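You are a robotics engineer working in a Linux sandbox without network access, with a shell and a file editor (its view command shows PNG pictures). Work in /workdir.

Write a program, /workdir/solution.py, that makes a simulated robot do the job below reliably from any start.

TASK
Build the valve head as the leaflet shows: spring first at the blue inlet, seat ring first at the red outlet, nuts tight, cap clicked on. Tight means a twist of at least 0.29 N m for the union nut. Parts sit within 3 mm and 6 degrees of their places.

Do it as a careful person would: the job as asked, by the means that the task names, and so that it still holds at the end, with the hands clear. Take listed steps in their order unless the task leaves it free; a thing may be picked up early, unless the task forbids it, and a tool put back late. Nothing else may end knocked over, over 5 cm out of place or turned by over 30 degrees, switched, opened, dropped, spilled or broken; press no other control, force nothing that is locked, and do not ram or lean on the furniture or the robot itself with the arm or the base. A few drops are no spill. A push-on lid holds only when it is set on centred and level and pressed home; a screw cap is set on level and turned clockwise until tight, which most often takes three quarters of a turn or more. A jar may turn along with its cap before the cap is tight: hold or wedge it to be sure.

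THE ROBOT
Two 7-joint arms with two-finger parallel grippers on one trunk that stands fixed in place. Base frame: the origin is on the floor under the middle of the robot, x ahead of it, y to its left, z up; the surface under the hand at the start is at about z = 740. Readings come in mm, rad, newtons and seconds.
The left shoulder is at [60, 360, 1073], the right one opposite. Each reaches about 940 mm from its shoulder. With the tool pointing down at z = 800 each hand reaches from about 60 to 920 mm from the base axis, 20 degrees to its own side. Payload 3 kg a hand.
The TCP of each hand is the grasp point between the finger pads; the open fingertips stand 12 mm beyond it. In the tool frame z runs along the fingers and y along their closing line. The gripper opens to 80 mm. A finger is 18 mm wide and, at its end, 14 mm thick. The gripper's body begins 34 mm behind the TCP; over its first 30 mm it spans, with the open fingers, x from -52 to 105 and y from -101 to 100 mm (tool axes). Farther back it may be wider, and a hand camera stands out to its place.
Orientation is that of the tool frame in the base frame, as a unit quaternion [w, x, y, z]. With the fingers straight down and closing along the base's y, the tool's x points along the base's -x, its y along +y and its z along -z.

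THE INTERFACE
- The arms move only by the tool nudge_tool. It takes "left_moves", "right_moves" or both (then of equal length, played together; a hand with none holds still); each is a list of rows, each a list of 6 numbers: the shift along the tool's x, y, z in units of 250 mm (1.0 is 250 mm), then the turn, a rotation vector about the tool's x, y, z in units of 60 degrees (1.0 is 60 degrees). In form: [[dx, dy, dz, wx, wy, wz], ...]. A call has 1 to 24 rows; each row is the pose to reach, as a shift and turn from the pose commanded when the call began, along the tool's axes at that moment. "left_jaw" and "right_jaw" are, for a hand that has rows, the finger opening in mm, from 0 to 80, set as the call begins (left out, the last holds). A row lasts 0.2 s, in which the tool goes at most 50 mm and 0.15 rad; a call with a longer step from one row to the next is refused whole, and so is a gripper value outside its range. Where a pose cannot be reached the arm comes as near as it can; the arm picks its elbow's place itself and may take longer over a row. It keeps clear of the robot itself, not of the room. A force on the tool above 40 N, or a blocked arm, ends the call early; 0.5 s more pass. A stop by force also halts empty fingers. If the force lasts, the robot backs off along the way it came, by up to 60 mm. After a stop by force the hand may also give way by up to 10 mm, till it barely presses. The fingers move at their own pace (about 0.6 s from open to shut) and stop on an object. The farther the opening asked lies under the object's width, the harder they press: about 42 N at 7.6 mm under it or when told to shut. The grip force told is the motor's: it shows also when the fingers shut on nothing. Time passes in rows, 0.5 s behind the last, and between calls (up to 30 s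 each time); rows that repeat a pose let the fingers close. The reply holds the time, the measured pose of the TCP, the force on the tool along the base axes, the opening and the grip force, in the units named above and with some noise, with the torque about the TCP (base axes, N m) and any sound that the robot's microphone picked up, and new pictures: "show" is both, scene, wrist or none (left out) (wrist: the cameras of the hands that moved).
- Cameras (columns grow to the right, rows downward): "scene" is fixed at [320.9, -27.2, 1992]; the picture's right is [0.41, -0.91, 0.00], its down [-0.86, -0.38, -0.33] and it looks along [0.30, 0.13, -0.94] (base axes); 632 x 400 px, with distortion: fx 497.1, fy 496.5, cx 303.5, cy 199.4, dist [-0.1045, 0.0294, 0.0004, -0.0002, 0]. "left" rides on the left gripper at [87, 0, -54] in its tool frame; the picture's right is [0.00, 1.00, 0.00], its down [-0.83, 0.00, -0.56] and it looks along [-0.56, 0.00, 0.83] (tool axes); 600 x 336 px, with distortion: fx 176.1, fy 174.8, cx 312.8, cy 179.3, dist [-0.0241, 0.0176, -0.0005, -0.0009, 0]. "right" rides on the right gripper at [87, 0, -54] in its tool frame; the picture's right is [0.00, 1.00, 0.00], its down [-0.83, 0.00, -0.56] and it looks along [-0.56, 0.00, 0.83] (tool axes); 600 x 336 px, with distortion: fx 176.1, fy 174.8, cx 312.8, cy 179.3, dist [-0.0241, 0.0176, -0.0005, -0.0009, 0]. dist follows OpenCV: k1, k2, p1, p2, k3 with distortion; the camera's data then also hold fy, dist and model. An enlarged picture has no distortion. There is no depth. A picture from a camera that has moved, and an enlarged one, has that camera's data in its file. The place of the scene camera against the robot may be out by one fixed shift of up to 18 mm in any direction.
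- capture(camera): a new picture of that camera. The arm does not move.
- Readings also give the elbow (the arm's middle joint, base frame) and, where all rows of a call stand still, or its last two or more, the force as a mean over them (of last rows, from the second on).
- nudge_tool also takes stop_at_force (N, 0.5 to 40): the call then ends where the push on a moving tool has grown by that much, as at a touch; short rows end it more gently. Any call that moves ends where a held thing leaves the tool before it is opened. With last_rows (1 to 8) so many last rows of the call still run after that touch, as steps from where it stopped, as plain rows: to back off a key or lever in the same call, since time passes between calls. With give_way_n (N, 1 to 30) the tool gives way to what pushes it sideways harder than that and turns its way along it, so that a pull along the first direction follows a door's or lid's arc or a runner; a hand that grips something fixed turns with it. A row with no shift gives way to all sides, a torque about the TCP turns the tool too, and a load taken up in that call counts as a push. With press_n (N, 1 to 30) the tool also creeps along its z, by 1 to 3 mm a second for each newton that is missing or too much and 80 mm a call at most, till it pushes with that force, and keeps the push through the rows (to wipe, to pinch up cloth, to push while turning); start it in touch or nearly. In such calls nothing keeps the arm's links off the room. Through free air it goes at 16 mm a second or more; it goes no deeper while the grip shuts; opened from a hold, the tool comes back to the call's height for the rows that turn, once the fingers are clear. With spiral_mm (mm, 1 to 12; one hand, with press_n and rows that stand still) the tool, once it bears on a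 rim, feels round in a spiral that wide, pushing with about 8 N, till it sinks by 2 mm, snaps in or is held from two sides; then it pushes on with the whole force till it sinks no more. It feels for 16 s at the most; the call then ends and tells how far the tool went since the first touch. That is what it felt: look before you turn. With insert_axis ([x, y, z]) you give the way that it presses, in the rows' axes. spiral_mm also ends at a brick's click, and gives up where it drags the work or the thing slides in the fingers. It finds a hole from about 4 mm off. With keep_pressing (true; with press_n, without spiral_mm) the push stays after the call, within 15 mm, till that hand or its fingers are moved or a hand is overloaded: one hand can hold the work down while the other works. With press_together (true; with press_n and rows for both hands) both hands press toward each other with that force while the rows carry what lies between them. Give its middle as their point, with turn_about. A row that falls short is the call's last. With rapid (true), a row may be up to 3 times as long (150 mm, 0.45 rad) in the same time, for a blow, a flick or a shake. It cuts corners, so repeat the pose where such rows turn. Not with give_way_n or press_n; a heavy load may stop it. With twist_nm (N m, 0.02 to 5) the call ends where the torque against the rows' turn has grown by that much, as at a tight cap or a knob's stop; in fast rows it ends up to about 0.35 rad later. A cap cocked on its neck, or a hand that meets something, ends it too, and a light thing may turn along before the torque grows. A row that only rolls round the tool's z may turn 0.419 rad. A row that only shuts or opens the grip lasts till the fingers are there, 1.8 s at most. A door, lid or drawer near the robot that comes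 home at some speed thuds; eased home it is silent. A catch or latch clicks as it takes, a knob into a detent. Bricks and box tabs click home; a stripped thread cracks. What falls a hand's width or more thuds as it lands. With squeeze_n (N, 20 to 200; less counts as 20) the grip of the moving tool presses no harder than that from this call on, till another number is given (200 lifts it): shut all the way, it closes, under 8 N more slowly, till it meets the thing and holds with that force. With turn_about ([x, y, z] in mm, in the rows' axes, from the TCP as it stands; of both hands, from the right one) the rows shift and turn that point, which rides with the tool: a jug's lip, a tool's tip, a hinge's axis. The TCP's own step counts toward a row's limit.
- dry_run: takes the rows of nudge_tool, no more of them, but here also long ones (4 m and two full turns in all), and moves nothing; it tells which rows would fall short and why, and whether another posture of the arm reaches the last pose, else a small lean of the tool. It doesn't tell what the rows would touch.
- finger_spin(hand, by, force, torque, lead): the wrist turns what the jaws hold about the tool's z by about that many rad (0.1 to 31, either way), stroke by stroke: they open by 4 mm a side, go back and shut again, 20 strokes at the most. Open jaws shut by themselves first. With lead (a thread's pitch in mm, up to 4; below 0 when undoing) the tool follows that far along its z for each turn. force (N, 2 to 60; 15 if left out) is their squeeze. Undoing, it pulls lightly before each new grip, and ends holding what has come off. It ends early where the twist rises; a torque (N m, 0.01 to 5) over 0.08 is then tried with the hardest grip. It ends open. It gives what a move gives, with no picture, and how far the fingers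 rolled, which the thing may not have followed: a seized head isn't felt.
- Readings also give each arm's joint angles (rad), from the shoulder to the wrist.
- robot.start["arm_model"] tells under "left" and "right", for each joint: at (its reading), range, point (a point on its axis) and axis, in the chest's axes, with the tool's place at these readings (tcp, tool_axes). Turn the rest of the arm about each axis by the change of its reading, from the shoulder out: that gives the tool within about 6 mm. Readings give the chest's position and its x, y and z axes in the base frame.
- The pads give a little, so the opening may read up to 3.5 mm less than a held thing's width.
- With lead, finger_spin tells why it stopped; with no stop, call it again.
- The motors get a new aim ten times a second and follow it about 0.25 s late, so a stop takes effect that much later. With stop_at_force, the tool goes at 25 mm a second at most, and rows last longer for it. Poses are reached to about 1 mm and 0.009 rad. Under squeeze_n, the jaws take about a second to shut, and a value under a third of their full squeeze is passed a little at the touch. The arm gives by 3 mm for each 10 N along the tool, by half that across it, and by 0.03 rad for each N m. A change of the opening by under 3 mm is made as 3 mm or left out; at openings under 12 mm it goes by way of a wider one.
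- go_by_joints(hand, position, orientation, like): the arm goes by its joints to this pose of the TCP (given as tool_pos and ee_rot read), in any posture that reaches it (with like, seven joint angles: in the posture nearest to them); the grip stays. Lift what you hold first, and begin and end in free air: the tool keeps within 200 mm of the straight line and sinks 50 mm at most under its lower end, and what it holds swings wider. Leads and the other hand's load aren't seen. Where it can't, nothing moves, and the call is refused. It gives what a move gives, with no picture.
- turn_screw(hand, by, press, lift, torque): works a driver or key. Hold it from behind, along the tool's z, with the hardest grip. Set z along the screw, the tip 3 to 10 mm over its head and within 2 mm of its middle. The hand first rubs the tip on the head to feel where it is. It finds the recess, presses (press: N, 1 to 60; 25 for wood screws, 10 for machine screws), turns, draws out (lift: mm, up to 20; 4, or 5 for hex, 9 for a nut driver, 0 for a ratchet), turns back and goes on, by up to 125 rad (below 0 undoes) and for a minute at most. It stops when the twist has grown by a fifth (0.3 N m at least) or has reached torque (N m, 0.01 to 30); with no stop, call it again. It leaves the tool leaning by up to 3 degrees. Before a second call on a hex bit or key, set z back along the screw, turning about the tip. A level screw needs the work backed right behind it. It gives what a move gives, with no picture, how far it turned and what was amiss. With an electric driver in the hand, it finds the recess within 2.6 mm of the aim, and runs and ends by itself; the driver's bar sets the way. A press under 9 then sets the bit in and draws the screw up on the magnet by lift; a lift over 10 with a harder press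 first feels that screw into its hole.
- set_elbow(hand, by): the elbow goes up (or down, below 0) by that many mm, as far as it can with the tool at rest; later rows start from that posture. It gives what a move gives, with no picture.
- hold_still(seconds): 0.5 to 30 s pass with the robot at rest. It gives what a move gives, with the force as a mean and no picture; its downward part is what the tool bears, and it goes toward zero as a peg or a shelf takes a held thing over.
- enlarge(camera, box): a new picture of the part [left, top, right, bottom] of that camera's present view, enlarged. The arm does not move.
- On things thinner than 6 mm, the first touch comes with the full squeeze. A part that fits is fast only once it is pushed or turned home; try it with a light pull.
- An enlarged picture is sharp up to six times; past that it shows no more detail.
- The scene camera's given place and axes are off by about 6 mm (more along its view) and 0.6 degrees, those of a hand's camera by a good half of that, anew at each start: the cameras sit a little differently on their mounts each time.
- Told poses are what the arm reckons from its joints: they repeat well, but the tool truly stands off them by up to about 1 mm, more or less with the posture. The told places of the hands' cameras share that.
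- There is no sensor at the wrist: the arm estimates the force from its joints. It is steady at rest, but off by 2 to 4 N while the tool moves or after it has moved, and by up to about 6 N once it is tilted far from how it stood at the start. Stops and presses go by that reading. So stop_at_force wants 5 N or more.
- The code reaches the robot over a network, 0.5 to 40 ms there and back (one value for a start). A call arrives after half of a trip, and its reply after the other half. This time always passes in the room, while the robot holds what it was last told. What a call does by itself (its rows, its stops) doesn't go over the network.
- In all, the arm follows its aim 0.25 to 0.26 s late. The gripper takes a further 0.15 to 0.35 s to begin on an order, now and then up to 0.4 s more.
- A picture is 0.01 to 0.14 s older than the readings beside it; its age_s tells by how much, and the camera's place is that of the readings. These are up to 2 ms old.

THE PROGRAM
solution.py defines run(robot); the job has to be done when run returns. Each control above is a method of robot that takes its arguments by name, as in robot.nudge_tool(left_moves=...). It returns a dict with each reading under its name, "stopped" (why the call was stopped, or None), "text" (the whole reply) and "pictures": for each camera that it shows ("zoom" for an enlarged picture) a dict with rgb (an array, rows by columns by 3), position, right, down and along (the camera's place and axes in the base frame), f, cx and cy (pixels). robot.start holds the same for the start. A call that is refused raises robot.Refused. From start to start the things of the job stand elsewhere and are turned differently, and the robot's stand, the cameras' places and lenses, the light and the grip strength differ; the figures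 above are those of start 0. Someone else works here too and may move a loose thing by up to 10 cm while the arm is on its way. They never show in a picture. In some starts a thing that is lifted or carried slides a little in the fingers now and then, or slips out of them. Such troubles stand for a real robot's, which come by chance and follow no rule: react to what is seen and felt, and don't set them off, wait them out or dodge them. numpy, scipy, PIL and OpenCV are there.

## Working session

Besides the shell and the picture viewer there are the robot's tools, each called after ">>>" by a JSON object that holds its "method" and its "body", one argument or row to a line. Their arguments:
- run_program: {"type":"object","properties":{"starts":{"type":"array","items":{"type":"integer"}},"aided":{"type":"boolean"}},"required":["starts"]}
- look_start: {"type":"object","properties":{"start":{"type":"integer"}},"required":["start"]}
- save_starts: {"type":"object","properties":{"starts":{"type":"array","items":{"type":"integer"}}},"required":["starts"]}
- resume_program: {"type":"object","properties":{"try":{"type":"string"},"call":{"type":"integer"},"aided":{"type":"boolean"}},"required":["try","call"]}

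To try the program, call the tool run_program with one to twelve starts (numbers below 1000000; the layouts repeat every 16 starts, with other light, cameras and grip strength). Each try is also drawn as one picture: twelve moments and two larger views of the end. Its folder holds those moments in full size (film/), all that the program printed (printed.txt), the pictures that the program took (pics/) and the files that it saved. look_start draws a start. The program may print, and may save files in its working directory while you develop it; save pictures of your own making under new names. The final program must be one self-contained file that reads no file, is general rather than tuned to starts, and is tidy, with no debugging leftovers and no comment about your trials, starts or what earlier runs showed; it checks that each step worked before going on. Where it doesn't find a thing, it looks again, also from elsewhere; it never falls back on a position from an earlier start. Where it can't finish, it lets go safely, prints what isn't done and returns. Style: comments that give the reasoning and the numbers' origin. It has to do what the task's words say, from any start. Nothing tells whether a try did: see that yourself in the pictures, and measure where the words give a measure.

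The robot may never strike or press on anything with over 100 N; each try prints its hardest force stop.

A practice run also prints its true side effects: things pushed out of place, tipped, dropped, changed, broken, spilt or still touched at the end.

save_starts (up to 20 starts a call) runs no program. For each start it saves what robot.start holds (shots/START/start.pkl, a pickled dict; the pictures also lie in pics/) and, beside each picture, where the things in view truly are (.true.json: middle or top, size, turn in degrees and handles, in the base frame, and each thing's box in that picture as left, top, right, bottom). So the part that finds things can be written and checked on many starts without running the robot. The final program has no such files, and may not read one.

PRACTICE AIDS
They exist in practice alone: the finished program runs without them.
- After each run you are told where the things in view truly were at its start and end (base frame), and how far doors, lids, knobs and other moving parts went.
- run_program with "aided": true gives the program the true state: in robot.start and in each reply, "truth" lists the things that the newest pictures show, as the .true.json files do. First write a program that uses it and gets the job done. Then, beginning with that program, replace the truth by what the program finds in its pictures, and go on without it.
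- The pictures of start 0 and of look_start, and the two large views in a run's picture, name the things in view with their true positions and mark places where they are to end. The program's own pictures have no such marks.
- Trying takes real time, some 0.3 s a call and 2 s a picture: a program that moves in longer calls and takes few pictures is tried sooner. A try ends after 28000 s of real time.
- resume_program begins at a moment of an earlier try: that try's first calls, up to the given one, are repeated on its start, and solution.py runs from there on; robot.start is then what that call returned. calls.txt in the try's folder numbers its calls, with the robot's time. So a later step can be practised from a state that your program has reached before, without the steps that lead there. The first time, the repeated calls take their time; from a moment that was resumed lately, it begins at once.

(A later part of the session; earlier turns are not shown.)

>>> {"method": "run_program", "body": {
  "starts": [0,8,11,14,1,5,9,13,15,4],
  "aided": true
}}

```text
start 0: the program ran to its end; ended at 1378 s after 938 calls; force stops 0; side effects: none; picture: runs/031_start0/film.png
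truly, at the start (base frame, mm): valve head body middle [628.0, -9.0, 773.0], turned 76.0 degrees; valve spring middle [554.0, 158.0, 750.0], turned 79.0 degrees; valve ball middle [714.0, 74.0, 751.0], turned -16.0 degrees; seat ring middle [615.0, 116.0, 746.0], turned -62.0 degrees; red gasket middle [837.0, 112.0, 756.0], turned -90.0 degrees; seat ring middle [616.0, 207.0, 746.0], turned 94.0 degrees; valve ball middle [680.0, 159.0, 751.0], turned 5.0 degrees; valve spring middle [739.0, 308.0, 750.0], turned -90.0 degrees; red gasket middle [832.0, 15.0, 755.0], turned -99.0 degrees; barbed hose tail middle [759.0, 147.0, 762.0], turned -56.0 degrees; filling nozzle middle [820.0, 202.0, 767.0], turned 100.0 degrees; union nut middle [561.0, 318.0, 749.0], turned 1.0 degrees; union nut middle [838.0, 287.0, 749.0], turned 31.0 degrees; nozzle cap middle [786.0, 433.0, 750.0], turned -148.0 degrees; coil nut middle [667.0, -207.0, 746.0], turned -90.0 degrees; coil nut middle [742.0, -207.0, 746.0], turned -90.0 degrees
truly, at the end (base frame, mm): valve head body middle [629.0, -9.0, 773.0], turned 74.0 degrees; valve spring middle [624.0, -55.0, 764.0], turned 7.0 degrees; valve ball middle [624.0, -55.0, 781.0], turned -11.0 degrees; seat ring middle [648.0, 33.0, 760.0], turned -59.0 degrees; red gasket middle [623.0, -55.0, 802.0], turned -26.0 degrees; seat ring middle [624.0, -55.0, 793.0], turned 88.0 degrees; valve ball middle [648.0, 33.0, 773.0], turned -31.0 degrees; valve spring middle [648.0, 33.0, 789.0], turned -95.0 degrees; red gasket middle [649.0, 34.0, 802.0], turned -151.0 degrees; barbed hose tail middle [624.0, -55.0, 827.0], turned -62.0 degrees; filling nozzle middle [649.0, 34.0, 831.0], turned 96.0 degrees; union nut middle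 [649.0, 33.0, 807.0], turned 42.0 degrees; union nut middle [624.0, -55.0, 807.0], turned 116.0 degrees; nozzle cap middle [649.0, 34.0, 853.0], turned 9.0 degrees; coil nut middle [667.0, -207.0, 746.0], turned -90.0 degrees
Trying again: the fingers did not close on the gasket as they should.
Trying again: the fingers met something above the gasket.
Trying again: the fingers met something above the gasket.
Trying again: the fingers met something above the gasket.
Trying again: the gasket slipped out of the fingers.
The valve head is built.
FINAL [('d body', 773, 0), ('spring', 764, 0), ('e ball', 781, 12), ('t ring', 760, 0), ('gasket', 802, 0), ('t ring', 793, 1), ('e ball', 773, 3), ('spring', 789, 1), ('gasket', 802, 0), ('e tail', 827, 0), ('nozzle', 831, 0), ('on nut', 807, 0), ('on nut', 807, 0), ('le cap', 853, 0)]

start 8: the program ran to its end; ended at 1189 s after 822 calls; force stops 0; side effects: none; picture: runs/031_start8/film.png
truly, at the start (base frame, mm): valve head body middle [642.0, -50.0, 773.0], turned -10.0 degrees; valve spring middle [618.0, 184.0, 750.0], turned -61.0 degrees; valve ball middle [707.0, 27.0, 751.0], turned 20.0 degrees; seat ring middle [743.0, 217.0, 746.0], turned -69.0 degrees; red gasket middle [837.0, 112.0, 756.0], turned -90.0 degrees; seat ring middle [840.0, 280.0, 746.0], turned 30.0 degrees; valve ball middle [764.0, -40.0, 751.0], turned 94.0 degrees; valve spring middle [669.0, 303.0, 750.0], turned -59.0 degrees; red gasket middle [826.0, 38.0, 753.0], turned -91.0 degrees; barbed hose tail middle [705.0, 121.0, 762.0], turned -119.0 degrees; filling nozzle middle [597.0, 253.0, 767.0], turned 49.0 degrees; union nut middle [490.0, 301.0, 749.0], turned 57.0 degrees; union nut middle [651.0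, 420.0, 749.0], turned -23.0 degrees; nozzle cap middle [842.0, 218.0, 750.0], turned -177.0 degrees; coil nut middle [667.0, -207.0, 746.0], turned -90.0 degrees; coil nut middle [742.0, -207.0, 746.0], turned -90.0 degrees
truly, at the end (base frame, mm): valve head body middle [644.0, -51.0, 773.0], turned -10.0 degrees; valve spring middle [598.0, -50.0, 764.0], turned -43.0 degrees; valve ball middle [688.0, -66.0, 773.0], turned 111.0 degrees; seat ring middle [688.0, -66.0, 760.0], turned -70.0 degrees; red gasket middle [596.0, -51.0, 802.0], turned -9.0 degrees; seat ring middle [597.0, -51.0, 793.0], turned -21.0 degrees; valve ball middle [598.0, -51.0, 780.0], turned 85.0 degrees; valve spring middle [687.0, -66.0, 789.0], turned -56.0 degrees; barbed hose tail middle [598.0, -51.0, 827.0], turned -159.0 degrees; filling nozzle middle [687.0, -67.0, 831.0], turned 49.0 degrees; union nut middle [688.0, -66.0, 807.0], turned 103.0 degrees; union nut middle [597.0, -50.0, 807.0], turned -37.0 degrees; nozzle cap middle [687.0, -67.0, 853.0], turned -178.0 degrees; coil nut middle [667.0, -207.0, 746.0], turned -90.0 degrees
Trying again: the gasket is no longer where it was.
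Trying again: the gasket had to be unhooked from the rack.
The valve head is built.
FINAL [('d body', 773, 0), ('spring', 764, 0), ('e ball', 773, 18), ('t ring', 760, 0), ('gasket', 802, 0), ('t ring', 793, 5), ('e ball', 780, 4), ('spring', 789, 2), ('gasket', 802, 0), ('e tail', 827, 0), ('nozzle', 831, 0), ('on nut', 807, 0), ('on nut', 807, 0), ('le cap', 853, 0)]

start 11: the program ran to its end; ended at 1320 s after 916 calls; force stops 0; side effects: none; picture: runs/031_start11/film.png
truly, at the start (base frame, mm): valve head body middle [506.0, -32.0, 773.0], turned 110.0 degrees; valve spring middle [589.0, 214.0, 750.0], turned -126.0 degrees; valve ball middle [601.0, -92.0, 751.0], turned 172.0 degrees; seat ring middle [591.0, 101.0, 746.0], turned -121.0 degrees; red gasket middle [733.0, 114.0, 756.0], turned -88.0 degrees; seat ring middle [753.0, 239.0, 746.0], turned -133.0 degrees; valve ball middle [756.0, -154.0, 751.0], turned 122.0 degrees; valve spring middle [544.0, 295.0, 750.0], turned -70.0 degrees; red gasket middle [738.0, 2.0, 748.0], turned -102.0 degrees; barbed hose tail middle [700.0, 446.0, 762.0], turned -60.0 degrees; filling nozzle middle [631.0, 336.0, 767.0], turned -10.0 degrees; union nut middle [460.0, 236.0, 749.0], turned -30.0 degrees; union nut middle [514.0, 412.0, 749.0], turned -177.0 degrees; nozzle cap middle [824.0, 362.0, 750.0], turned 145.0 degrees; coil nut middle [567.0, -207.0, 746.0], turned -90.0 degrees; coil nut middle [642.0, -207.0, 746.0], turned -90.0 degrees
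truly, at the end (base frame, mm): valve head body middle [507.0, -32.0, 773.0], turned 110.0 degrees; valve spring middle [529.0, -73.0, 764.0], turned -150.0 degrees; valve ball middle [529.0, -73.0, 781.0], turned 161.0 degrees; seat ring middle [498.0, 13.0, 760.0], turned -111.0 degrees; red gasket middle [529.0, -73.0, 802.0], turned -150.0 degrees; seat ring middle [529.0, -73.0, 793.0], turned -153.0 degrees; valve ball middle [498.0, 13.0, 773.0], turned -128.0 degrees; valve spring middle [499.0, 14.0, 789.0], turned -59.0 degrees; red gasket middle [498.0, 14.0, 802.0], turned -4.0 degrees; barbed hose tail middle [529.0, -73.0, 827.0], turned 158.0 degrees; filling nozzle middle [498.0, 14.0, 831.0], turned -3.0 degrees; union nut middle [498.0, 14.0, 807.0], turned 14.0 degrees; union nut middle [529.0, -73.0, 807.0], turned -155.0 degrees; nozzle cap middle [498.0, 14.0, 853.0], turned 146.0 degrees; coil nut middle [567.0, -207.0, 746.0], turned -90.0 degrees; blue valve middle [692.0, -367.0, 773.0], turned -90.0 degrees
Trying again: the gasket had to be unhooked from the rack.
Trying again: the gasket had to be unhooked from the rack.
Trying again: the gasket had to be unhooked from the rack.
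Trying again: the nozzle slipped out of the fingers.
The valve head is built.
FINAL [('d body', 773, 0), ('spring', 764, 0), ('e ball', 781, 1), ('t ring', 760, 0), ('gasket', 802, 0), ('t ring', 793, 3), ('e ball', 773, 6), ('spring', 789, 2), ('gasket', 802, 0), ('e tail', 827, 0), ('nozzle', 831, 0), ('on nut', 807, 0), ('on nut', 807, 0), ('le cap', 853, 0)]

start 14: the program ran to its end; ended at 1180 s after 834 calls; force stops 1, the hardest at 40 N; side effects: none; picture: runs/031_start14/film.png
truly, at the start (base frame, mm): valve head body middle [660.0, 135.0, 773.0], turned -75.0 degrees; valve spring middle [777.0, 274.0, 750.0], turned -76.0 degrees; valve ball middle [717.0, 16.0, 751.0], turned -17.0 degrees; seat ring middle [832.0, 238.0, 746.0], turned -96.0 degrees; red gasket middle [837.0, 162.0, 756.0], turned -90.0 degrees; seat ring middle [748.0, 355.0, 746.0], turned -73.0 degrees; valve ball middle [659.0, 25.0, 751.0], turned -26.0 degrees; valve spring middle [625.0, 252.0, 750.0], turned 153.0 degrees; red gasket middle [835.0, 79.0, 756.0], turned -86.0 degrees; barbed hose tail middle [763.0, -55.0, 762.0], turned -159.0 degrees; filling nozzle middle [917.0, 492.0, 767.0], turned 65.0 degrees; union nut middle [587.0, 346.0, 749.0], turned 55.0 degrees; union nut middle [782.0, 425.0, 749.0], turned -14.0 degrees; nozzle cap middle [850.0, 375.0, 750.0], turned -97.0 degrees; coil nut middle [667.0, -157.0, 746.0], turned -90.0 degrees; coil nut middle [742.0, -157.0, 746.0], turned -90.0 degrees
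truly, at the end (base frame, mm): valve head body middle [663.0, 134.0, 773.0], turned -78.0 degrees; valve spring middle [665.0, 88.0, 789.0], turned -74.0 degrees; valve ball middle [666.0, 88.0, 773.0], turned 36.0 degrees; seat ring middle [666.0, 88.0, 760.0], turned -145.0 degrees; red gasket middle [666.0, 88.0, 802.0], turned -99.0 degrees; seat ring middle [646.0, 177.0, 793.0], turned -79.0 degrees; valve ball middle [646.0, 177.0, 781.0], turned -27.0 degrees; valve spring middle [646.0, 177.0, 764.0], turned 125.0 degrees; red gasket middle [646.0, 178.0, 802.0], turned -47.0 degrees; barbed hose tail middle [645.0, 178.0, 827.0], turned -168.0 degrees; filling nozzle middle [666.0, 87.0, 831.0], turned 98.0 degrees; union nut middle [665.0, 88.0, 807.0], turned 90.0 degrees; union nut middle [646.0, 178.0, 807.0], turned 95.0 degrees; nozzle cap middle [666.0, 87.0, 854.0], turned -124.0 degrees
The valve head is built.
FINAL [('d body', 773, 0), ('spring', 789, 3), ('e ball', 773, 76), ('t ring', 760, 0), ('gasket', 802, 0), ('t ring', 793, 1), ('e ball', 781, 50), ('spring', 764, 0), ('gasket', 802, 0), ('e tail', 827, 0), ('nozzle', 831, 0), ('on nut', 807, 0), ('on nut', 807, 0), ('le cap', 854, 0)]

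start 1: the program ran to its end; ended at 1021 s after 691 calls; force stops 0; side effects: none; picture: runs/031_start1/film.png
truly, at the start (base frame, mm): valve head body middle [496.0, 26.0, 773.0], turned -62.0 degrees; valve spring middle [642.0, 172.0, 750.0], turned 107.0 degrees; valve ball middle [657.0, 90.0, 751.0], turned -81.0 degrees; seat ring middle [618.0, 228.0, 746.0], turned -106.0 degrees; red gasket middle [734.0, 125.0, 756.0], turned -83.0 degrees; seat ring middle [563.0, 338.0, 746.0], turned -16.0 degrees; valve ball middle [596.0, 62.0, 751.0], turned -143.0 degrees; valve spring middle [481.0, 297.0, 750.0], turned -110.0 degrees; red gasket middle [733.0, -6.0, 752.0], turned -72.0 degrees; barbed hose tail middle [717.0, 194.0, 762.0], turned 69.0 degrees; filling nozzle middle [693.0, 257.0, 767.0], turned -171.0 degrees; union nut middle [501.0, 415.0, 749.0], turned -171.0 degrees; union nut middle [666.0, 441.0, 749.0], turned 3.0 degrees; nozzle cap middle [624.0, 351.0, 750.0], turned -9.0 degrees; coil nut middle [642.0, -207.0, 746.0], turned -90.0 degrees; coil nut middle [717.0, -207.0, 746.0], turned -90.0 degrees
truly, at the end (base frame, mm): valve head body middle [495.0, 24.0, 773.0], turned -64.0 degrees; valve spring middle [469.0, 62.0, 764.0], turned 72.0 degrees; valve ball middle [509.0, -20.0, 773.0], turned -85.0 degrees; seat ring middle [468.0, 62.0, 793.0], turned -149.0 degrees; red gasket middle [509.0, -19.0, 802.0], turned -106.0 degrees; seat ring middle [509.0, -20.0, 760.0], turned -80.0 degrees; valve ball middle [469.0, 62.0, 780.0], turned -89.0 degrees; valve spring middle [509.0, -20.0, 789.0], turned -119.0 degrees; red gasket middle [468.0, 62.0, 802.0], turned 173.0 degrees;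 barbed hose tail middle [468.0, 62.0, 827.0], turned 65.0 degrees; filling nozzle middle [508.0, -20.0, 831.0], turned -176.0 degrees; union nut middle [509.0, -20.0, 807.0], turned -141.0 degrees; union nut middle [468.0, 62.0, 807.0], turned -91.0 degrees; nozzle cap middle [508.0, -20.0, 854.0], turned -11.0 degrees; coil nut middle [567.0, -207.0, 746.0], turned -90.0 degrees; blue valve middle [692.0, -367.0, 773.0], turned -90.0 degrees
Trying again: the seat ring is no longer where it was.
The valve head is built.
FINAL [('d body', 773, 0), ('spring', 764, 0), ('e ball', 773, 7), ('t ring', 793, 5), ('gasket', 802, 0), ('t ring', 760, 0), ('e ball', 780, 5), ('spring', 789, 2), ('gasket', 802, 0), ('e tail', 827, 0), ('nozzle', 831, 0), ('on nut', 807, 0), ('on nut', 807, 0), ('le cap', 854, 0)]

start 5: the program ran to its end; ended at 964 s after 690 calls; force stops 0; side effects: none; picture: runs/031_start5/film.png
truly, at the start (base frame, mm): valve head body middle [555.0, -24.0, 773.0], turned 3.0 degrees; valve spring middle [601.0, 164.0, 750.0], turned -54.0 degrees; valve ball middle [446.0, 29.0, 751.0], turned 71.0 degrees; seat ring middle [512.0, 86.0, 746.0], turned -95.0 degrees; red gasket middle [737.0, 112.0, 756.0], turned -90.0 degrees; seat ring middle [634.0, 284.0, 746.0], turned -102.0 degrees; valve ball middle [802.0, 96.0, 751.0], turned 47.0 degrees; valve spring middle [571.0, 297.0, 750.0], turned 77.0 degrees; red gasket middle [723.0, 52.0, 755.0], turned -91.0 degrees; barbed hose tail middle [756.0, 225.0, 762.0], turned 159.0 degrees; filling nozzle middle [744.0, 306.0, 767.0], turned -110.0 degrees; union nut middle [557.0, 414.0, 749.0], turned -90.0 degrees; union nut middle [672.0, 420.0, 749.0], turned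 -90.0 degrees; nozzle cap middle [725.0, 436.0, 750.0], turned -95.0 degrees; coil nut middle [567.0, -207.0, 746.0], turned -90.0 degrees; coil nut middle [642.0, -207.0, 746.0], turned -90.0 degrees
truly, at the end (base frame, mm): valve head body middle [555.0, -24.0, 773.0], turned 3.0 degrees; valve spring middle [510.0, -33.0, 764.0], turned -81.0 degrees; valve ball middle [510.0, -33.0, 781.0], turned -111.0 degrees; seat ring middle [601.0, -29.0, 760.0], turned 141.0 degrees; red gasket middle [509.0, -33.0, 802.0], turned -18.0 degrees; seat ring middle [510.0, -33.0, 793.0], turned 46.0 degrees; valve ball middle [601.0, -29.0, 773.0], turned -57.0 degrees; valve spring middle [602.0, -29.0, 789.0], turned -139.0 degrees; red gasket middle [544.0, -7.0, 770.0], turned -32.0 degrees; barbed hose tail middle [756.0, 225.0, 762.0], turned 159.0 degrees; filling nozzle middle [744.0, 306.0, 767.0], turned -110.0 degrees; union nut middle [557.0, 414.0, 749.0], turned -90.0 degrees; union nut middle [672.0, 420.0, 749.0], turned -90.0 degrees; nozzle cap middle [725.0, 436.0, 750.0], turned -95.0 degrees; coil nut middle [567.0, -207.0, 746.0], turned -90.0 degrees; blue valve middle [692.0, -367.0, 773.0], turned -90.0 degrees
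Trying again: the spring has slid in the fingers.
Trying again: the spring slipped out of the fingers.
Trying again: the gasket slipped out of the fingers.
Giving up: no gasket is to be seen. Not done: gasket at the red port, hose tail at the blue port, nozzle at the red port, union nut at the red port, union nut at the blue port, cap at the red port

start 9: the program ran to its end; ended at 1219 s after 844 calls; force stops 0; side effects: none; picture: runs/031_start9/film.png
truly, at the start (base frame, mm): valve head body middle [527.0, 168.0, 773.0], turned -162.0 degrees; valve spring middle [606.0, 344.0, 750.0], turned 77.0 degrees; valve ball middle [738.0, 341.0, 751.0], turned -45.0 degrees; seat ring middle [648.0, 238.0, 746.0], turned 97.0 degrees; red gasket middle [738.0, 219.0, 756.0], turned -94.0 degrees; seat ring middle [718.0, 288.0, 746.0], turned 66.0 degrees; valve ball middle [504.0, 20.0, 751.0], turned 65.0 degrees; valve spring middle [613.0, 448.0, 750.0], turned -45.0 degrees; red gasket middle [737.0, 119.0, 755.0], turned -88.0 degrees; barbed hose tail middle [649.0, 72.0, 762.0], turned 44.0 degrees; filling nozzle middle [838.0, 512.0, 767.0], turned -117.0 degrees; union nut middle [528.0, 511.0, 749.0], turned -17.0 degrees; union nut middle [737.0, 517.0, 749.0], turned -179.0 degrees; nozzle cap middle [693.0, 418.0, 750.0], turned -72.0 degrees; coil nut middle [567.0, -107.0, 746.0], turned -90.0 degrees; coil nut middle [642.0, -107.0, 746.0], turned -90.0 degrees
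truly, at the end (base frame, mm): valve head body middle [526.0, 168.0, 773.0], turned -162.0 degrees; valve spring middle [568.0, 189.0, 764.0], turned -56.0 degrees; valve ball middle [480.0, 161.0, 773.0], turned -69.0 degrees; seat ring middle [480.0, 161.0, 760.0], turned -107.0 degrees; red gasket middle [567.0, 188.0, 802.0], turned 83.0 degrees; seat ring middle [568.0, 188.0, 793.0], turned -102.0 degrees; valve ball middle [568.0, 189.0, 781.0], turned -98.0 degrees; valve spring middle [480.0, 161.0, 789.0], turned 106.0 degrees; red gasket middle [480.0, 162.0, 802.0], turned 18.0 degrees; barbed hose tail middle [567.0, 188.0, 827.0], turned -69.0 degrees; filling nozzle middle [480.0, 161.0, 831.0], turned -150.0 degrees; union nut middle [480.0, 161.0, 807.0], turned 2.0 degrees; union nut middle [568.0, 189.0, 807.0], turned 10.0 degrees; nozzle cap middle [480.0, 161.0, 853.0], turned 114.0 degrees; blue valve middle [692.0, -267.0, 773.0], turned -90.0 degrees; coil nut middle [567.0, -107.0, 746.0], turned -90.0 degrees
Trying again: the seat ring is no longer where it was.
Trying again: the spring has slid in the fingers.
Trying again: the nozzle slipped out of the fingers.
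Trying again: the union nut has slid in the fingers.
Trying again: the cap has slid in the fingers.
The valve head is built.
FINAL [('d body', 773, 0), ('spring', 764, 0), ('e ball', 773, 28), ('t ring', 760, 0), ('gasket', 802, 0), ('t ring', 793, 4), ('e ball', 781, 5), ('spring', 789, 0), ('gasket', 802, 0), ('e tail', 827, 0), ('nozzle', 831, 0), ('on nut', 807, 0), ('on nut', 807, 0), ('le cap', 853, 0)]

start 13: the program ran to its end; ended at 1245 s after 864 calls; force stops 0; side effects: none; picture: runs/031_start13/film.png
truly, at the start (base frame, mm): valve head body middle [659.0, 44.0, 773.0], turned -93.0 degrees; valve spring middle [709.0, 207.0, 750.0], turned -82.0 degrees; valve ball middle [765.0, -60.0, 751.0], turned -176.0 degrees; seat ring middle [766.0, 124.0, 746.0], turned -65.0 degrees; red gasket middle [834.0, 118.0, 756.0], turned -96.0 degrees; seat ring middle [774.0, 211.0, 746.0], turned 33.0 degrees; valve ball middle [584.0, 183.0, 751.0], turned -176.0 degrees; valve spring middle [644.0, 238.0, 750.0], turned -82.0 degrees; red gasket middle [837.0, 54.0, 756.0], turned -90.0 degrees; barbed hose tail middle [579.0, 260.0, 762.0], turned 69.0 degrees; filling nozzle middle [849.0, 254.0, 767.0], turned -129.0 degrees; union nut middle [615.0, 454.0, 749.0], turned 28.0 degrees; union nut middle [737.0, 356.0, 749.0], turned -141.0 degrees; nozzle cap middle [807.0, 400.0, 750.0], turned 13.0 degrees; coil nut middle [667.0, -207.0, 746.0], turned -90.0 degrees; coil nut middle [742.0, -207.0, 746.0], turned -90.0 degrees
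truly, at the end (base frame, mm): valve head body middle [661.0, 44.0, 773.0], turned -94.0 degrees; valve spring middle [657.0, 90.0, 764.0], turned 167.0 degrees; valve ball middle [657.0, 90.0, 781.0], turned -130.0 degrees; seat ring middle [651.0, -1.0, 760.0], turned -120.0 degrees; red gasket middle [650.0, -1.0, 802.0], turned -173.0 degrees; seat ring middle [657.0, 90.0, 793.0], turned 29.0 degrees; valve ball middle [651.0, -1.0, 773.0], turned 175.0 degrees; valve spring middle [650.0, -1.0, 789.0], turned -116.0 degrees; barbed hose tail middle [656.0, 90.0, 827.0], turned 65.0 degrees; filling nozzle middle [650.0, -1.0, 831.0], turned 143.0 degrees; union nut middle [657.0, 90.0, 807.0], turned -91.0 degrees; union nut middle [650.0, -2.0, 807.0], turned -103.0 degrees; nozzle cap middle [650.0, -1.0, 853.0], turned 9.0 degrees; coil nut middle [667.0, -207.0, 746.0], turned -90.0 degrees
Trying again: the union nut slipped out of the fingers.
The valve head is built.
FINAL [('d body', 773, 0), ('spring', 764, 0), ('e ball', 781, 135), ('t ring', 760, 0), ('gasket', 802, 0), ('t ring', 793, 2), ('e ball', 773, 28), ('spring', 789, 3), ('gasket', 802, 0), ('e tail', 827, 0), ('nozzle', 831, 0), ('on nut', 807, 0), ('on nut', 807, 0), ('le cap', 853, 0)]

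start 15: the program ran to its end; ended at 1091 s after 804 calls; force stops 0; side effects: none; picture: runs/031_start15/film.png
truly, at the start (base frame, mm): valve head body middle [564.0, 96.0, 773.0], turned -151.0 degrees; valve spring middle [554.0, 273.0, 750.0], turned -61.0 degrees; valve ball middle [835.0, 138.0, 751.0], turned 89.0 degrees; seat ring middle [690.0, 242.0, 746.0], turned -68.0 degrees; red gasket middle [776.0, 157.0, 756.0], turned -88.0 degrees; seat ring middle [798.0, 265.0, 746.0], turned -91.0 degrees; valve ball middle [765.0, -102.0, 751.0], turned -177.0 degrees; valve spring middle [621.0, 338.0, 750.0], turned 109.0 degrees; red gasket middle [788.0, 47.0, 752.0], turned -86.0 degrees; barbed hose tail middle [700.0, 129.0, 762.0], turned 100.0 degrees; filling nozzle middle [873.0, 506.0, 767.0], turned -20.0 degrees; union nut middle [584.0, 443.0, 749.0], turned -157.0 degrees; union nut middle [738.0, 455.0, 749.0], turned 75.0 degrees; nozzle cap middle [769.0, 386.0, 750.0], turned -151.0 degrees; coil nut middle [692.0, -157.0, 746.0], turned -90.0 degrees; coil nut middle [617.0, -157.0, 746.0], turned -90.0 degrees
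truly, at the end (base frame, mm): valve head body middle [564.0, 96.0, 773.0], turned -151.0 degrees; valve spring middle [600.0, 124.0, 764.0], turned -179.0 degrees; valve ball middle [520.0, 79.0, 773.0], turned -32.0 degrees; seat ring middle [520.0, 79.0, 760.0], turned -69.0 degrees; red gasket middle [601.0, 124.0, 802.0], turned -65.0 degrees; seat ring middle [600.0, 124.0, 793.0], turned 140.0 degrees; valve ball middle [600.0, 124.0, 781.0], turned -105.0 degrees; valve spring middle [520.0, 80.0, 789.0], turned 100.0 degrees; red gasket middle [520.0, 79.0, 802.0], turned 131.0 degrees; barbed hose tail middle [700.0, 129.0, 762.0], turned 100.0 degrees; filling nozzle middle [873.0, 506.0, 767.0], turned -20.0 degrees; union nut middle [584.0, 443.0, 749.0], turned -157.0 degrees; union nut middle [738.0, 455.0, 749.0], turned 75.0 degrees; nozzle cap middle [769.0, 386.0, 750.0], turned -151.0 degrees; coil nut middle [617.0, -157.0, 746.0], turned -90.0 degrees; blue valve middle [742.0, -317.0, 773.0], turned -90.0 degrees
Trying again: the gasket slipped out of the fingers.
Trying again: the gasket had to be unhooked from the rack.
Trying again: the gasket had to be unhooked from the rack.
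Trying again: the gasket slipped out of the fingers.
Giving up: no gasket is to be seen. Not done: gasket at the red port, hose tail at the blue port, nozzle at the red port, union nut at the red port, union nut at the blue port, cap at the red port

start 4: the program ran to its end; ended at 993 s after 665 calls; force stops 0; side effects: none; picture: runs/031_start4/film.png
truly, at the start (base frame, mm): valve head body middle [487.0, 2.0, 773.0], turned -52.0 degrees; valve spring middle [586.0, 154.0, 750.0], turned -104.0 degrees; valve ball middle [690.0, 179.0, 751.0], turned -96.0 degrees; seat ring middle [639.0, 59.0, 746.0], turned 155.0 degrees; red gasket middle [737.0, 112.0, 756.0], turned -90.0 degrees; seat ring middle [658.0, 205.0, 746.0], turned -130.0 degrees; valve ball middle [616.0, -37.0, 751.0], turned -165.0 degrees; valve spring middle [511.0, 298.0, 750.0], turned -88.0 degrees; red gasket middle [742.0, -14.0, 752.0], turned -88.0 degrees; barbed hose tail middle [805.0, 69.0, 762.0], turned 51.0 degrees; filling nozzle middle [729.0, 341.0, 767.0], turned -129.0 degrees; union nut middle [584.0, 431.0, 749.0], turned 99.0 degrees; union nut middle [583.0, 347.0, 749.0], turned -160.0 degrees; nozzle cap middle [654.0, 262.0, 750.0], turned -61.0 degrees; coil nut middle [567.0, -207.0, 746.0], turned -90.0 degrees; coil nut middle [642.0, -207.0, 746.0], turned -90.0 degrees
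truly, at the end (base frame, mm): valve head body middle [488.0, 2.0, 773.0], turned -53.0 degrees; valve spring middle [455.0, 34.0, 764.0], turned -122.0 degrees; valve ball middle [510.0, -39.0, 773.0], turned -108.0 degrees; seat ring middle [510.0, -39.0, 760.0], turned 150.0 degrees; red gasket middle [510.0, -38.0, 802.0], turned -115.0 degrees; seat ring middle [455.0, 35.0, 793.0], turned -133.0 degrees; valve ball middle [455.0, 34.0, 781.0], turned 172.0 degrees; valve spring middle [510.0, -39.0, 789.0], turned -95.0 degrees; red gasket middle [455.0, 35.0, 802.0], turned -42.0 degrees; barbed hose tail middle [455.0, 34.0, 827.0], turned 7.0 degrees; filling nozzle middle [509.0, -38.0, 831.0], turned -133.0 degrees; union nut middle [455.0, 35.0, 807.0], turned 32.0 degrees; union nut middle [510.0, -39.0, 807.0], turned -120.0 degrees; nozzle cap middle [509.0, -38.0, 854.0], turned -65.0 degrees; coil nut middle [567.0, -207.0, 746.0], turned -90.0 degrees; blue valve middle [692.0, -367.0, 773.0], turned -90.0 degrees
The valve head is built.
FINAL [('d body', 773, 0), ('spring', 764, 0), ('e ball', 773, 69), ('t ring', 760, 0), ('gasket', 802, 0), ('t ring', 793, 4), ('e ball', 781, 32), ('spring', 789, 3), ('gasket', 802, 0), ('e tail', 827, 0), ('nozzle', 831, 0), ('on nut', 807, 0), ('on nut', 807, 0), ('le cap', 854, 0)]
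```

```bash
cd /workdir; cat dev/c.sh dev/ctx.sh; dev/ctx.sh 031_start5 "gasket slipped" 32 6; echo ======; grep -n "PRINT" runs/031_start15/log.txt
```

```text
c () 
{ 
    sed -n "$2,$3p" runs/$1/log.txt | sed 's/ el \[[^]]*\]//; s/ real [0-9]*//; s/stopped in row/row/; s/ (left hand)//; s/the force on the tool changed by.*/FORCE/; s/{.stop_at_force.: [0-9.]*}/feel/; s/^ *//' | cut -c1-165
}
#!/bin/bash
# ctx.sh run pattern before after [nth]
n=$(grep -n "$2" runs/$1/log.txt | sed -n "${5:-1}p" | cut -d: -f1)
sed -n "$((n-$3)),$((n+$4))p" runs/$1/log.txt | sed 's/ el \[[^]]*\]//; s/ real [0-9]*//; s/stopped in row/row/; s/ (left hand)//; s/the force on the tool changed by.*/FORCE/; s/{.stop_at_force.: [0-9.]*}/feel/; s/^ *//' | cut -c1-175
mv l t=473.6 n=2  p=[650.4, 71.8, 779.5] gap 45.6/0.0 F [2.5, -0.3, -0.1] Tz 0.0 
mv l t=475.6 n=7  p=[650.4, 72.3, 807.2] gap 45.6/0.1 F [1.0, 0.4, -0.2] Tz 0.08 
> examine [] call 332
fit#94 [examine] gasket at [649.2, 71.6, 742.7] tilt 0.3 score 0.92 col 1.00 | err [-0.8, -0.4, 0.7] tilt 0
mv l t=478.2 n=9  p=[627.8, 83.4, 807.0] gap 45.6/0.1 F [1.0, -0.2, -0.6] Tz 0.1 
mv l t=479.2 n=2  p=[628.0, 83.4, 807.2] gap 45.6/0.0 F [1.2, -0.3, -0.5] Tz 0.1 
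fit#95 [examine] gasket at [649.3, 71.6, 742.7] tilt 0.3 score 0.91 col 1.00 | err [-0.7, -0.4, 0.7] tilt 0
fit#96 [examine] gasket at [649.1, 71.5, 742.4] tilt 0.2 score 0.89 col 1.00 | err [-0.9, -0.5, 0.4] tilt 0
> plan [] call 336
grip left [649.1, 71.5, 752.7] yaw -60 pitch 0 lack 4.1
mv l t=482.5 n=9  p=[648.8, 71.3, 793.1] gap 45.6/0.0 F [0.0, 2.4, -0.4] Tz 0.05 
mv l t=483.6 n=3  p=[648.8, 71.5, 793.0] gap 45.6/0.1 F [0.3, 2.5, -0.3] Tz 0.07 
fit#97 [pick] gasket at [649.2, 71.3, 742.4] tilt 0.2 score 0.89 col 1.00 | err [-0.8, -0.7, 0.4] tilt 0
mv l t=484.7 n=2  p=[648.8, 71.5, 793.0] gap 45.6/0.0 F [0.2, 2.6, -0.3] Tz 0.08 
mv l t=486.8 n=8 feel p=[650.1, 71.7, 763.2] gap 45.6/0.0 F [1.2, 1.0, -0.2] Tz 0.04 
mv l t=487.8 n=2  p=[650.0, 71.6, 762.3] gap 45.6/0.1 F [0.4, 1.1, -0.1] Tz 0.08 
mv l t=488.7 n=2  p=[648.6, 71.1, 762.2] gap 45.6/0.1 F [0.3, 1.0, -0.7] Tz 0.03 
mv l t=489.7 n=2  p=[649.2, 72.0, 763.3] gap 45.6/0.1 F [0.2, 0.2, -1.1] Tz -0.03 
mv l t=490.6 n=2  p=[648.6, 71.0, 762.5] gap 45.6/0.0 F [0.5, 0.3, -0.8] Tz -0.05 
mv l t=491.5 n=2  p=[649.5, 70.7, 762.5] gap 45.6/0.0 F [0.3, 0.3, -0.3] Tz 0.0 
mv l t=493.3 n=6 feel p=[649.3, 71.9, 752.8] gap 45.6/0.1 F [0.2, 0.5, 0.2] Tz 0.04 
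mv l t=494.2 n=2  p=[649.4, 71.9, 752.9] gap 45.6/0.2 F [0.2, 0.4, 0.1] Tz 0.04 
mv l t=495.2 n=2  p=[649.0, 70.9, 753.1] gap 45.6/0.0 F [-0.3, 0.9, -0.5] Tz 0.05 
> close_on [] call 349
mv l t=496.7 n=2 {'squeeze_n': 20, 'left_jaw': 24.0} p=[649.0, 71.0, 753.1] gap 24.8/2.0 F [-0.4, 0.8, -0.7] Tz 0.07 
fit#98 [close_on] gasket at [648.8, 70.5, 742.4] tilt 1.3 score 0.75 col 1.00 | err [-0.2, -0.5, -0.6] tilt 0
load [-0.36, -0.44, 10.72] gap 24.8
> insert ['gasket', 'blue'] call 351
mv l t=498.1 n=3  p=[648.9, 71.6, 801.1] gap 24.8/1.8 F [0.6, -0.4, -0.6] Tz 0.05 
mv l t=500.5 n=9  p=[544.0, -7.3, 829.3] gap 24.8/2.5 F [-1.0, 0.2, -0.8] Tz 0.0 
mv tuck t=501.9 p=[544.4, -7.4, 829.7] 
mv l t=502.5 n=6  p=[534.4, -14.1, 829.2] gap 23.8/0.0 F [-0.5, 0.1, -0.6] Tz 0.09 ['row 1: the held thing left the tool; the commanded pose is now the measured one']
PRINT Trying again: the gasket slipped out of the fingers.
> pick ['gasket'] call 355
> locate ['gasket'] call 355
> survey [] call 355
mv l t=504.9 n=9  p=[468.9, 128.0, 915.2] gap 23.8/0.0 F [0.8, -1.4, -0.3] Tz -0.01 
mv tuck t=506.4 p=[468.7, 127.6, 914.7] 
mv l t=508.7 n=9  p=[403.0, 269.7, 1001.5] gap 23.8/0.0 F [1.5, 0.6, -0.8] Tz -0.02 
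======
470:PRINT Trying again: the gasket slipped out of the fingers.
584:PRINT Trying again: the gasket had to be unhooked from the rack.
653:PRINT Trying again: the gasket had to be unhooked from the rack.
723:PRINT Trying again: the gasket slipped out of the fingers.
945:PRINT Giving up: no gasket is to be seen. Not done: gasket at the red port, hose tail at the blue port, nozzle at the red port, union nut at the red port, union nut at the blue port, cap at the red port
```

```bash
cd /workdir; . dev/c.sh; c 031_start15 445 475; echo ...; c 031_start15 695 730; echo; echo START5;  grep -n "^> \(fit\|pick\|insert\|set_down\|close_on\)\|PRINT\|grip left\|grip right" runs/031_start5/log.txt | sed -n 28,70p | cut -c1-130
```

```text
mv tuck t=395.5 p=[686.8, 149.0, 836.4] 
mv l t=397.8 n=9  p=[764.3, 158.7, 824.1] gap 22.4/0.0 F [-0.7, -0.5, -2.0] Tz 0.05 
mv l t=399.1 n=4  p=[773.8, 160.0, 822.0] gap 22.4/0.1 F [0.0, 0.1, -1.9] Tz -0.03 
mv l t=400.5 n=2 {'left_jaw': 45.0} p=[773.8, 160.0, 822.1] gap 45.4/0.0 F [0.1, -0.3, -1.6] Tz 0.07 
> examine [] call 286
fit#96 [examine] gasket at [776.3, 158.3, 756.1] tilt 0.7 score 0.90 col 1.00 | err [0.3, 1.3, 0.1] tilt 0
mv l t=403.0 n=9  p=[749.9, 166.6, 821.8] gap 45.4/0.0 F [3.3, -1.8, -1.5] Tz 0.07 
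mv l t=404.1 n=3  p=[749.9, 167.0, 821.6] gap 45.4/0.1 F [3.0, -2.0, -1.4] Tz -0.05 
fit#97 [examine] gasket at [776.1, 158.2, 756.5] tilt 0.5 score 0.88 col 1.00 | err [0.1, 1.2, 0.5] tilt 0
fit#98 [examine] gasket at [776.2, 158.2, 756.3] tilt 0.3 score 0.87 col 1.00 | err [0.2, 1.2, 0.3] tilt 0
> plan [] call 290
grip left [776.2, 158.2, 766.6] yaw -30 pitch 0 lack 3.5
mv l t=406.8 n=7  p=[776.6, 158.3, 807.2] gap 45.4/0.1 F [0.7, -1.3, -0.4] Tz 0.01 
fit#99 [pick] gasket at [776.3, 158.2, 756.3] tilt 0.3 score 0.85 col 1.00 | err [0.3, 1.2, 0.3] tilt 0
rack [786.8, 93.9, 740.2] yaw 0.1 score 0.46
mv l t=407.8 n=2  p=[776.5, 158.2, 807.2] gap 45.4/0.1 F [0.7, -1.4, -0.3] Tz 0.01 
mv l t=409.9 n=8 feel p=[776.5, 158.0, 776.3] gap 45.4/0.1 F [2.5, -2.1, 0.3] Tz 0.01 
mv l t=411.6 n=6 feel p=[776.1, 158.1, 767.2] gap 45.4/0.1 F [2.9, -3.6, 0.0] Tz 0.1 
> close_on [] call 295
mv l t=413.5 n=2 {'squeeze_n': 20, 'left_jaw': 24.0} p=[776.0, 158.1, 767.4] gap 24.3/2.5 F [2.9, -3.7, 0.2] Tz 0.1 
fit#100 [close_on] gasket at [776.5, 158.5, 756.3] tilt 2.5 score 0.76 col 1.00 | err [0.5, 1.5, 0.3] tilt 2
load [-0.16, 0.58, 11.06] gap 24.3
> insert ['gasket', 'blue'] call 297
mv l t=414.8 n=3  p=[775.9, 158.3, 809.0] gap 24.3/2.9 F [2.2, -2.8, -2.2] Tz 0.2 
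mv l t=416.0 n=9  p=[739.2, 151.3, 808.6] gap 23.7/0.0 F [1.8, -1.0, -2.1] Tz 0.15 ['row 4: the held thing left the tool; the commanded pose is now the measured one'
PRINT Trying again: the gasket slipped out of the fingers.
> pick ['gasket'] call 299
> locate ['gasket'] call 299
> survey [] call 299
mv l t=418.6 n=9  p=[603.5, 226.2, 895.3] gap 23.7/0.0 F [2.7, -0.4, -1.8] Tz 0.24 
mv tuck t=419.8 p=[603.6, 226.8, 895.2] 
...
fit#119 [examine] gasket at [760.7, 53.4, 748.3] tilt 0.2 score 0.85 col 1.00 | err [0.7, 1.4, 0.3] tilt 0
mv l t=703.1 n=9  p=[741.3, 65.8, 813.8] gap 44.5/0.2 F [2.5, -0.6, -0.8] Tz 0.15 
mv l t=704.0 n=2  p=[741.3, 65.8, 813.7] gap 44.5/0.1 F [2.5, -0.7, -0.8] Tz 0.15 
fit#120 [examine] gasket at [760.7, 53.4, 748.1] tilt 0.3 score 0.83 col 1.00 | err [0.7, 1.4, 0.1] tilt 0
> plan [] call 515
grip left [760.7, 53.4, 758.3] yaw 0 pitch 0 lack 3.9
mv l t=707.1 n=9  p=[760.8, 54.0, 807.7] gap 44.5/0.0 F [1.4, -1.6, -2.1] Tz 0.11 
mv l t=708.0 n=2  p=[760.1, 53.2, 806.8] gap 44.5/0.1 F [2.1, -1.8, -1.6] Tz 0.12 
fit#121 [pick] gasket at [760.7, 53.4, 748.1] tilt 0.3 score 0.88 col 1.00 | err [0.7, 1.4, 0.1] tilt 0
rack [786.5, 92.4, 740.2] yaw 0.1 score 0.53
mv l t=709.0 n=2  p=[760.1, 53.3, 806.8] gap 44.5/0.0 F [2.0, -1.7, -1.7] Tz 0.13 
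mv l t=711.4 n=9 feel p=[760.8, 53.4, 768.3] gap 44.5/0.0 F [2.4, 0.1, 0.4] Tz 0.24 
mv l t=713.3 n=7 feel p=[760.9, 53.5, 758.3] gap 44.5/0.0 F [1.8, -1.5, 0.0] Tz 0.21 
> close_on [] call 521
mv l t=715.0 n=2 {'squeeze_n': 20, 'left_jaw': 24.0} p=[761.4, 53.1, 758.8] gap 24.3/2.3 F [1.2, -1.1, -0.6] Tz 0.13 
fit#122 [close_on] gasket at [761.3, 53.6, 748.1] tilt 1.5 score 0.66 col 1.00 | err [1.3, 0.6, 0.1] tilt 0
load [0.01, 0.48, 10.72] gap 24.3
> insert ['gasket', 'red'] call 523
mv l t=716.5 n=4  p=[761.0, 53.6, 808.2] gap 24.3/2.7 F [2.1, 0.5, -1.9] Tz 0.19 
mv l t=718.8 n=9  p=[662.4, 64.5, 807.8] gap 24.3/3.0 F [1.9, -1.8, -3.5] Tz 0.29 
mv l t=721.1 n=9  p=[563.9, 75.4, 829.9] gap 24.3/3.4 F [2.6, -1.5, -2.4] Tz 0.1 
mv tuck t=722.6 p=[563.8, 75.5, 829.9] 
mv l t=724.5 n=7  p=[519.7, 81.2, 861.0] gap 24.3/2.8 F [0.3, -1.7, -1.1] Tz 0.21 
fit#123 [check_load] gasket at [519.8, 81.4, 850.1] tilt 0.8 score 0.64 col 1.00 | err [-0.2, 0.4, 0.1] tilt 0
load [0.01, 0.17, 10.72] True
fit#124 [align] port at [520.3, 80.3, 773.2] tilt 0.0 score 0.73 col 0.00 
mv l t=725.6 n=2  p=[520.5, 80.3, 860.8] gap 24.3/3.2 F [-0.2, -1.9, -1.0] Tz 0.16 
mv l t=727.2 n=9 feel p=[520.3, 80.1, 830.4] gap 23.7/0.1 F [1.2, -2.5, -0.7] Tz 0.28 ['row 7: the held thing left the tool; the commanded pose is now the measured o
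PRINT Trying again: the gasket slipped out of the fingers.
> pick ['gasket'] call 532
> locate ['gasket'] call 532
> survey [] call 532
mv tuck t=728.2 p=[520.2, 80.0, 830.5] 
mv l t=730.5 n=9  p=[484.1, 180.5, 907.4] gap 23.7/0.0 F [3.3, -3.4, -2.2] Tz 0.21 
mv tuck t=731.8 p=[483.8, 180.8, 907.9] 
mv l t=734.1 n=9  p=[448.3, 281.3, 986.2] gap 23.7/0.0 F [0.5, -0.5, -1.8] Tz 0.07 

START5
259:  grip left [801.0, 95.0, 759.3] yaw -10 pitch 0 lack 0.0
266:  grip left [801.6, 95.7, 759.3] yaw -10 pitch 0 lack 0.0
270:> close_on [] call 173 real 165
274:> insert ['ball', 'red'] call 175 real 166
297:> fit ['seat ring blue'] call 192 real 175
298:> pick ['seat ring'] call 192 real 175
301:  grip left [633.0, 283.0, 760.3] yaw -160 pitch 0 lack 0.0
309:  grip left [633.2, 283.1, 760.3] yaw -160 pitch 0 lack 0.0
313:> close_on [] call 200 real 182
317:> insert ['seat ring', 'blue'] call 202 real 183
342:> fit ['spring red'] call 218 real 192
343:> pick ['spring'] call 218 real 192
346:  grip left [570.0, 295.0, 763.3] yaw -10 pitch 0 lack 0.0
355:  grip left [570.6, 295.7, 763.3] yaw -10 pitch 0 lack 0.0
359:> close_on [] call 227 real 200
363:> insert ['spring', 'red'] call 229 real 202
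366:PRINT Trying again: the spring slipped out of the fingers.
367:> pick ['spring'] call 231 real 203
407:  grip left [578.0, 189.0, 763.3] yaw -10 pitch 0 lack 0.0
414:  grip left [579.0, 189.7, 763.3] yaw -10 pitch 0 lack 0.0
418:> close_on [] call 286 real 245
422:> insert ['spring', 'red'] call 288 real 246
446:> fit ['gasket blue'] call 304 real 259
447:> pick ['gasket'] call 304 real 259
450:  grip left [724.0, 46.6, 764.9] yaw -150 pitch -40 lack 877.9
461:  grip left [717.0, 51.3, 764.9] yaw 164 pitch 0 lack 2.5
470:> close_on [] call 318 real 273
475:> set_down [] call 320 real 274
487:> pick ['gasket'] call 330 real 280
490:  grip left [650.0, 72.0, 752.7] yaw -170 pitch 0 lack 4.9
500:  grip left [649.1, 71.5, 752.7] yaw -60 pitch 0 lack 4.1
514:> close_on [] call 349 real 290
518:> insert ['gasket', 'blue'] call 351 real 291
523:PRINT Trying again: the gasket slipped out of the fingers.
524:> pick ['gasket'] call 355 real 294
559:  grip left [732.6, 111.0, 762.0] yaw -180 pitch -40 lack 0.0
573:  grip left [736.0, 111.9, 766.7] yaw -80 pitch 0 lack 1.7
581:> close_on [] call 414 real 333
585:> insert ['gasket', 'blue'] call 416 real 334
605:> fit ['gasket red'] call 430 real 344
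606:> pick ['gasket'] call 430 real 344
817:PRINT Giving up: no gasket is to be seen. Not done: gasket at the red port, hose tail at the blue port, nozzle at the red port
```

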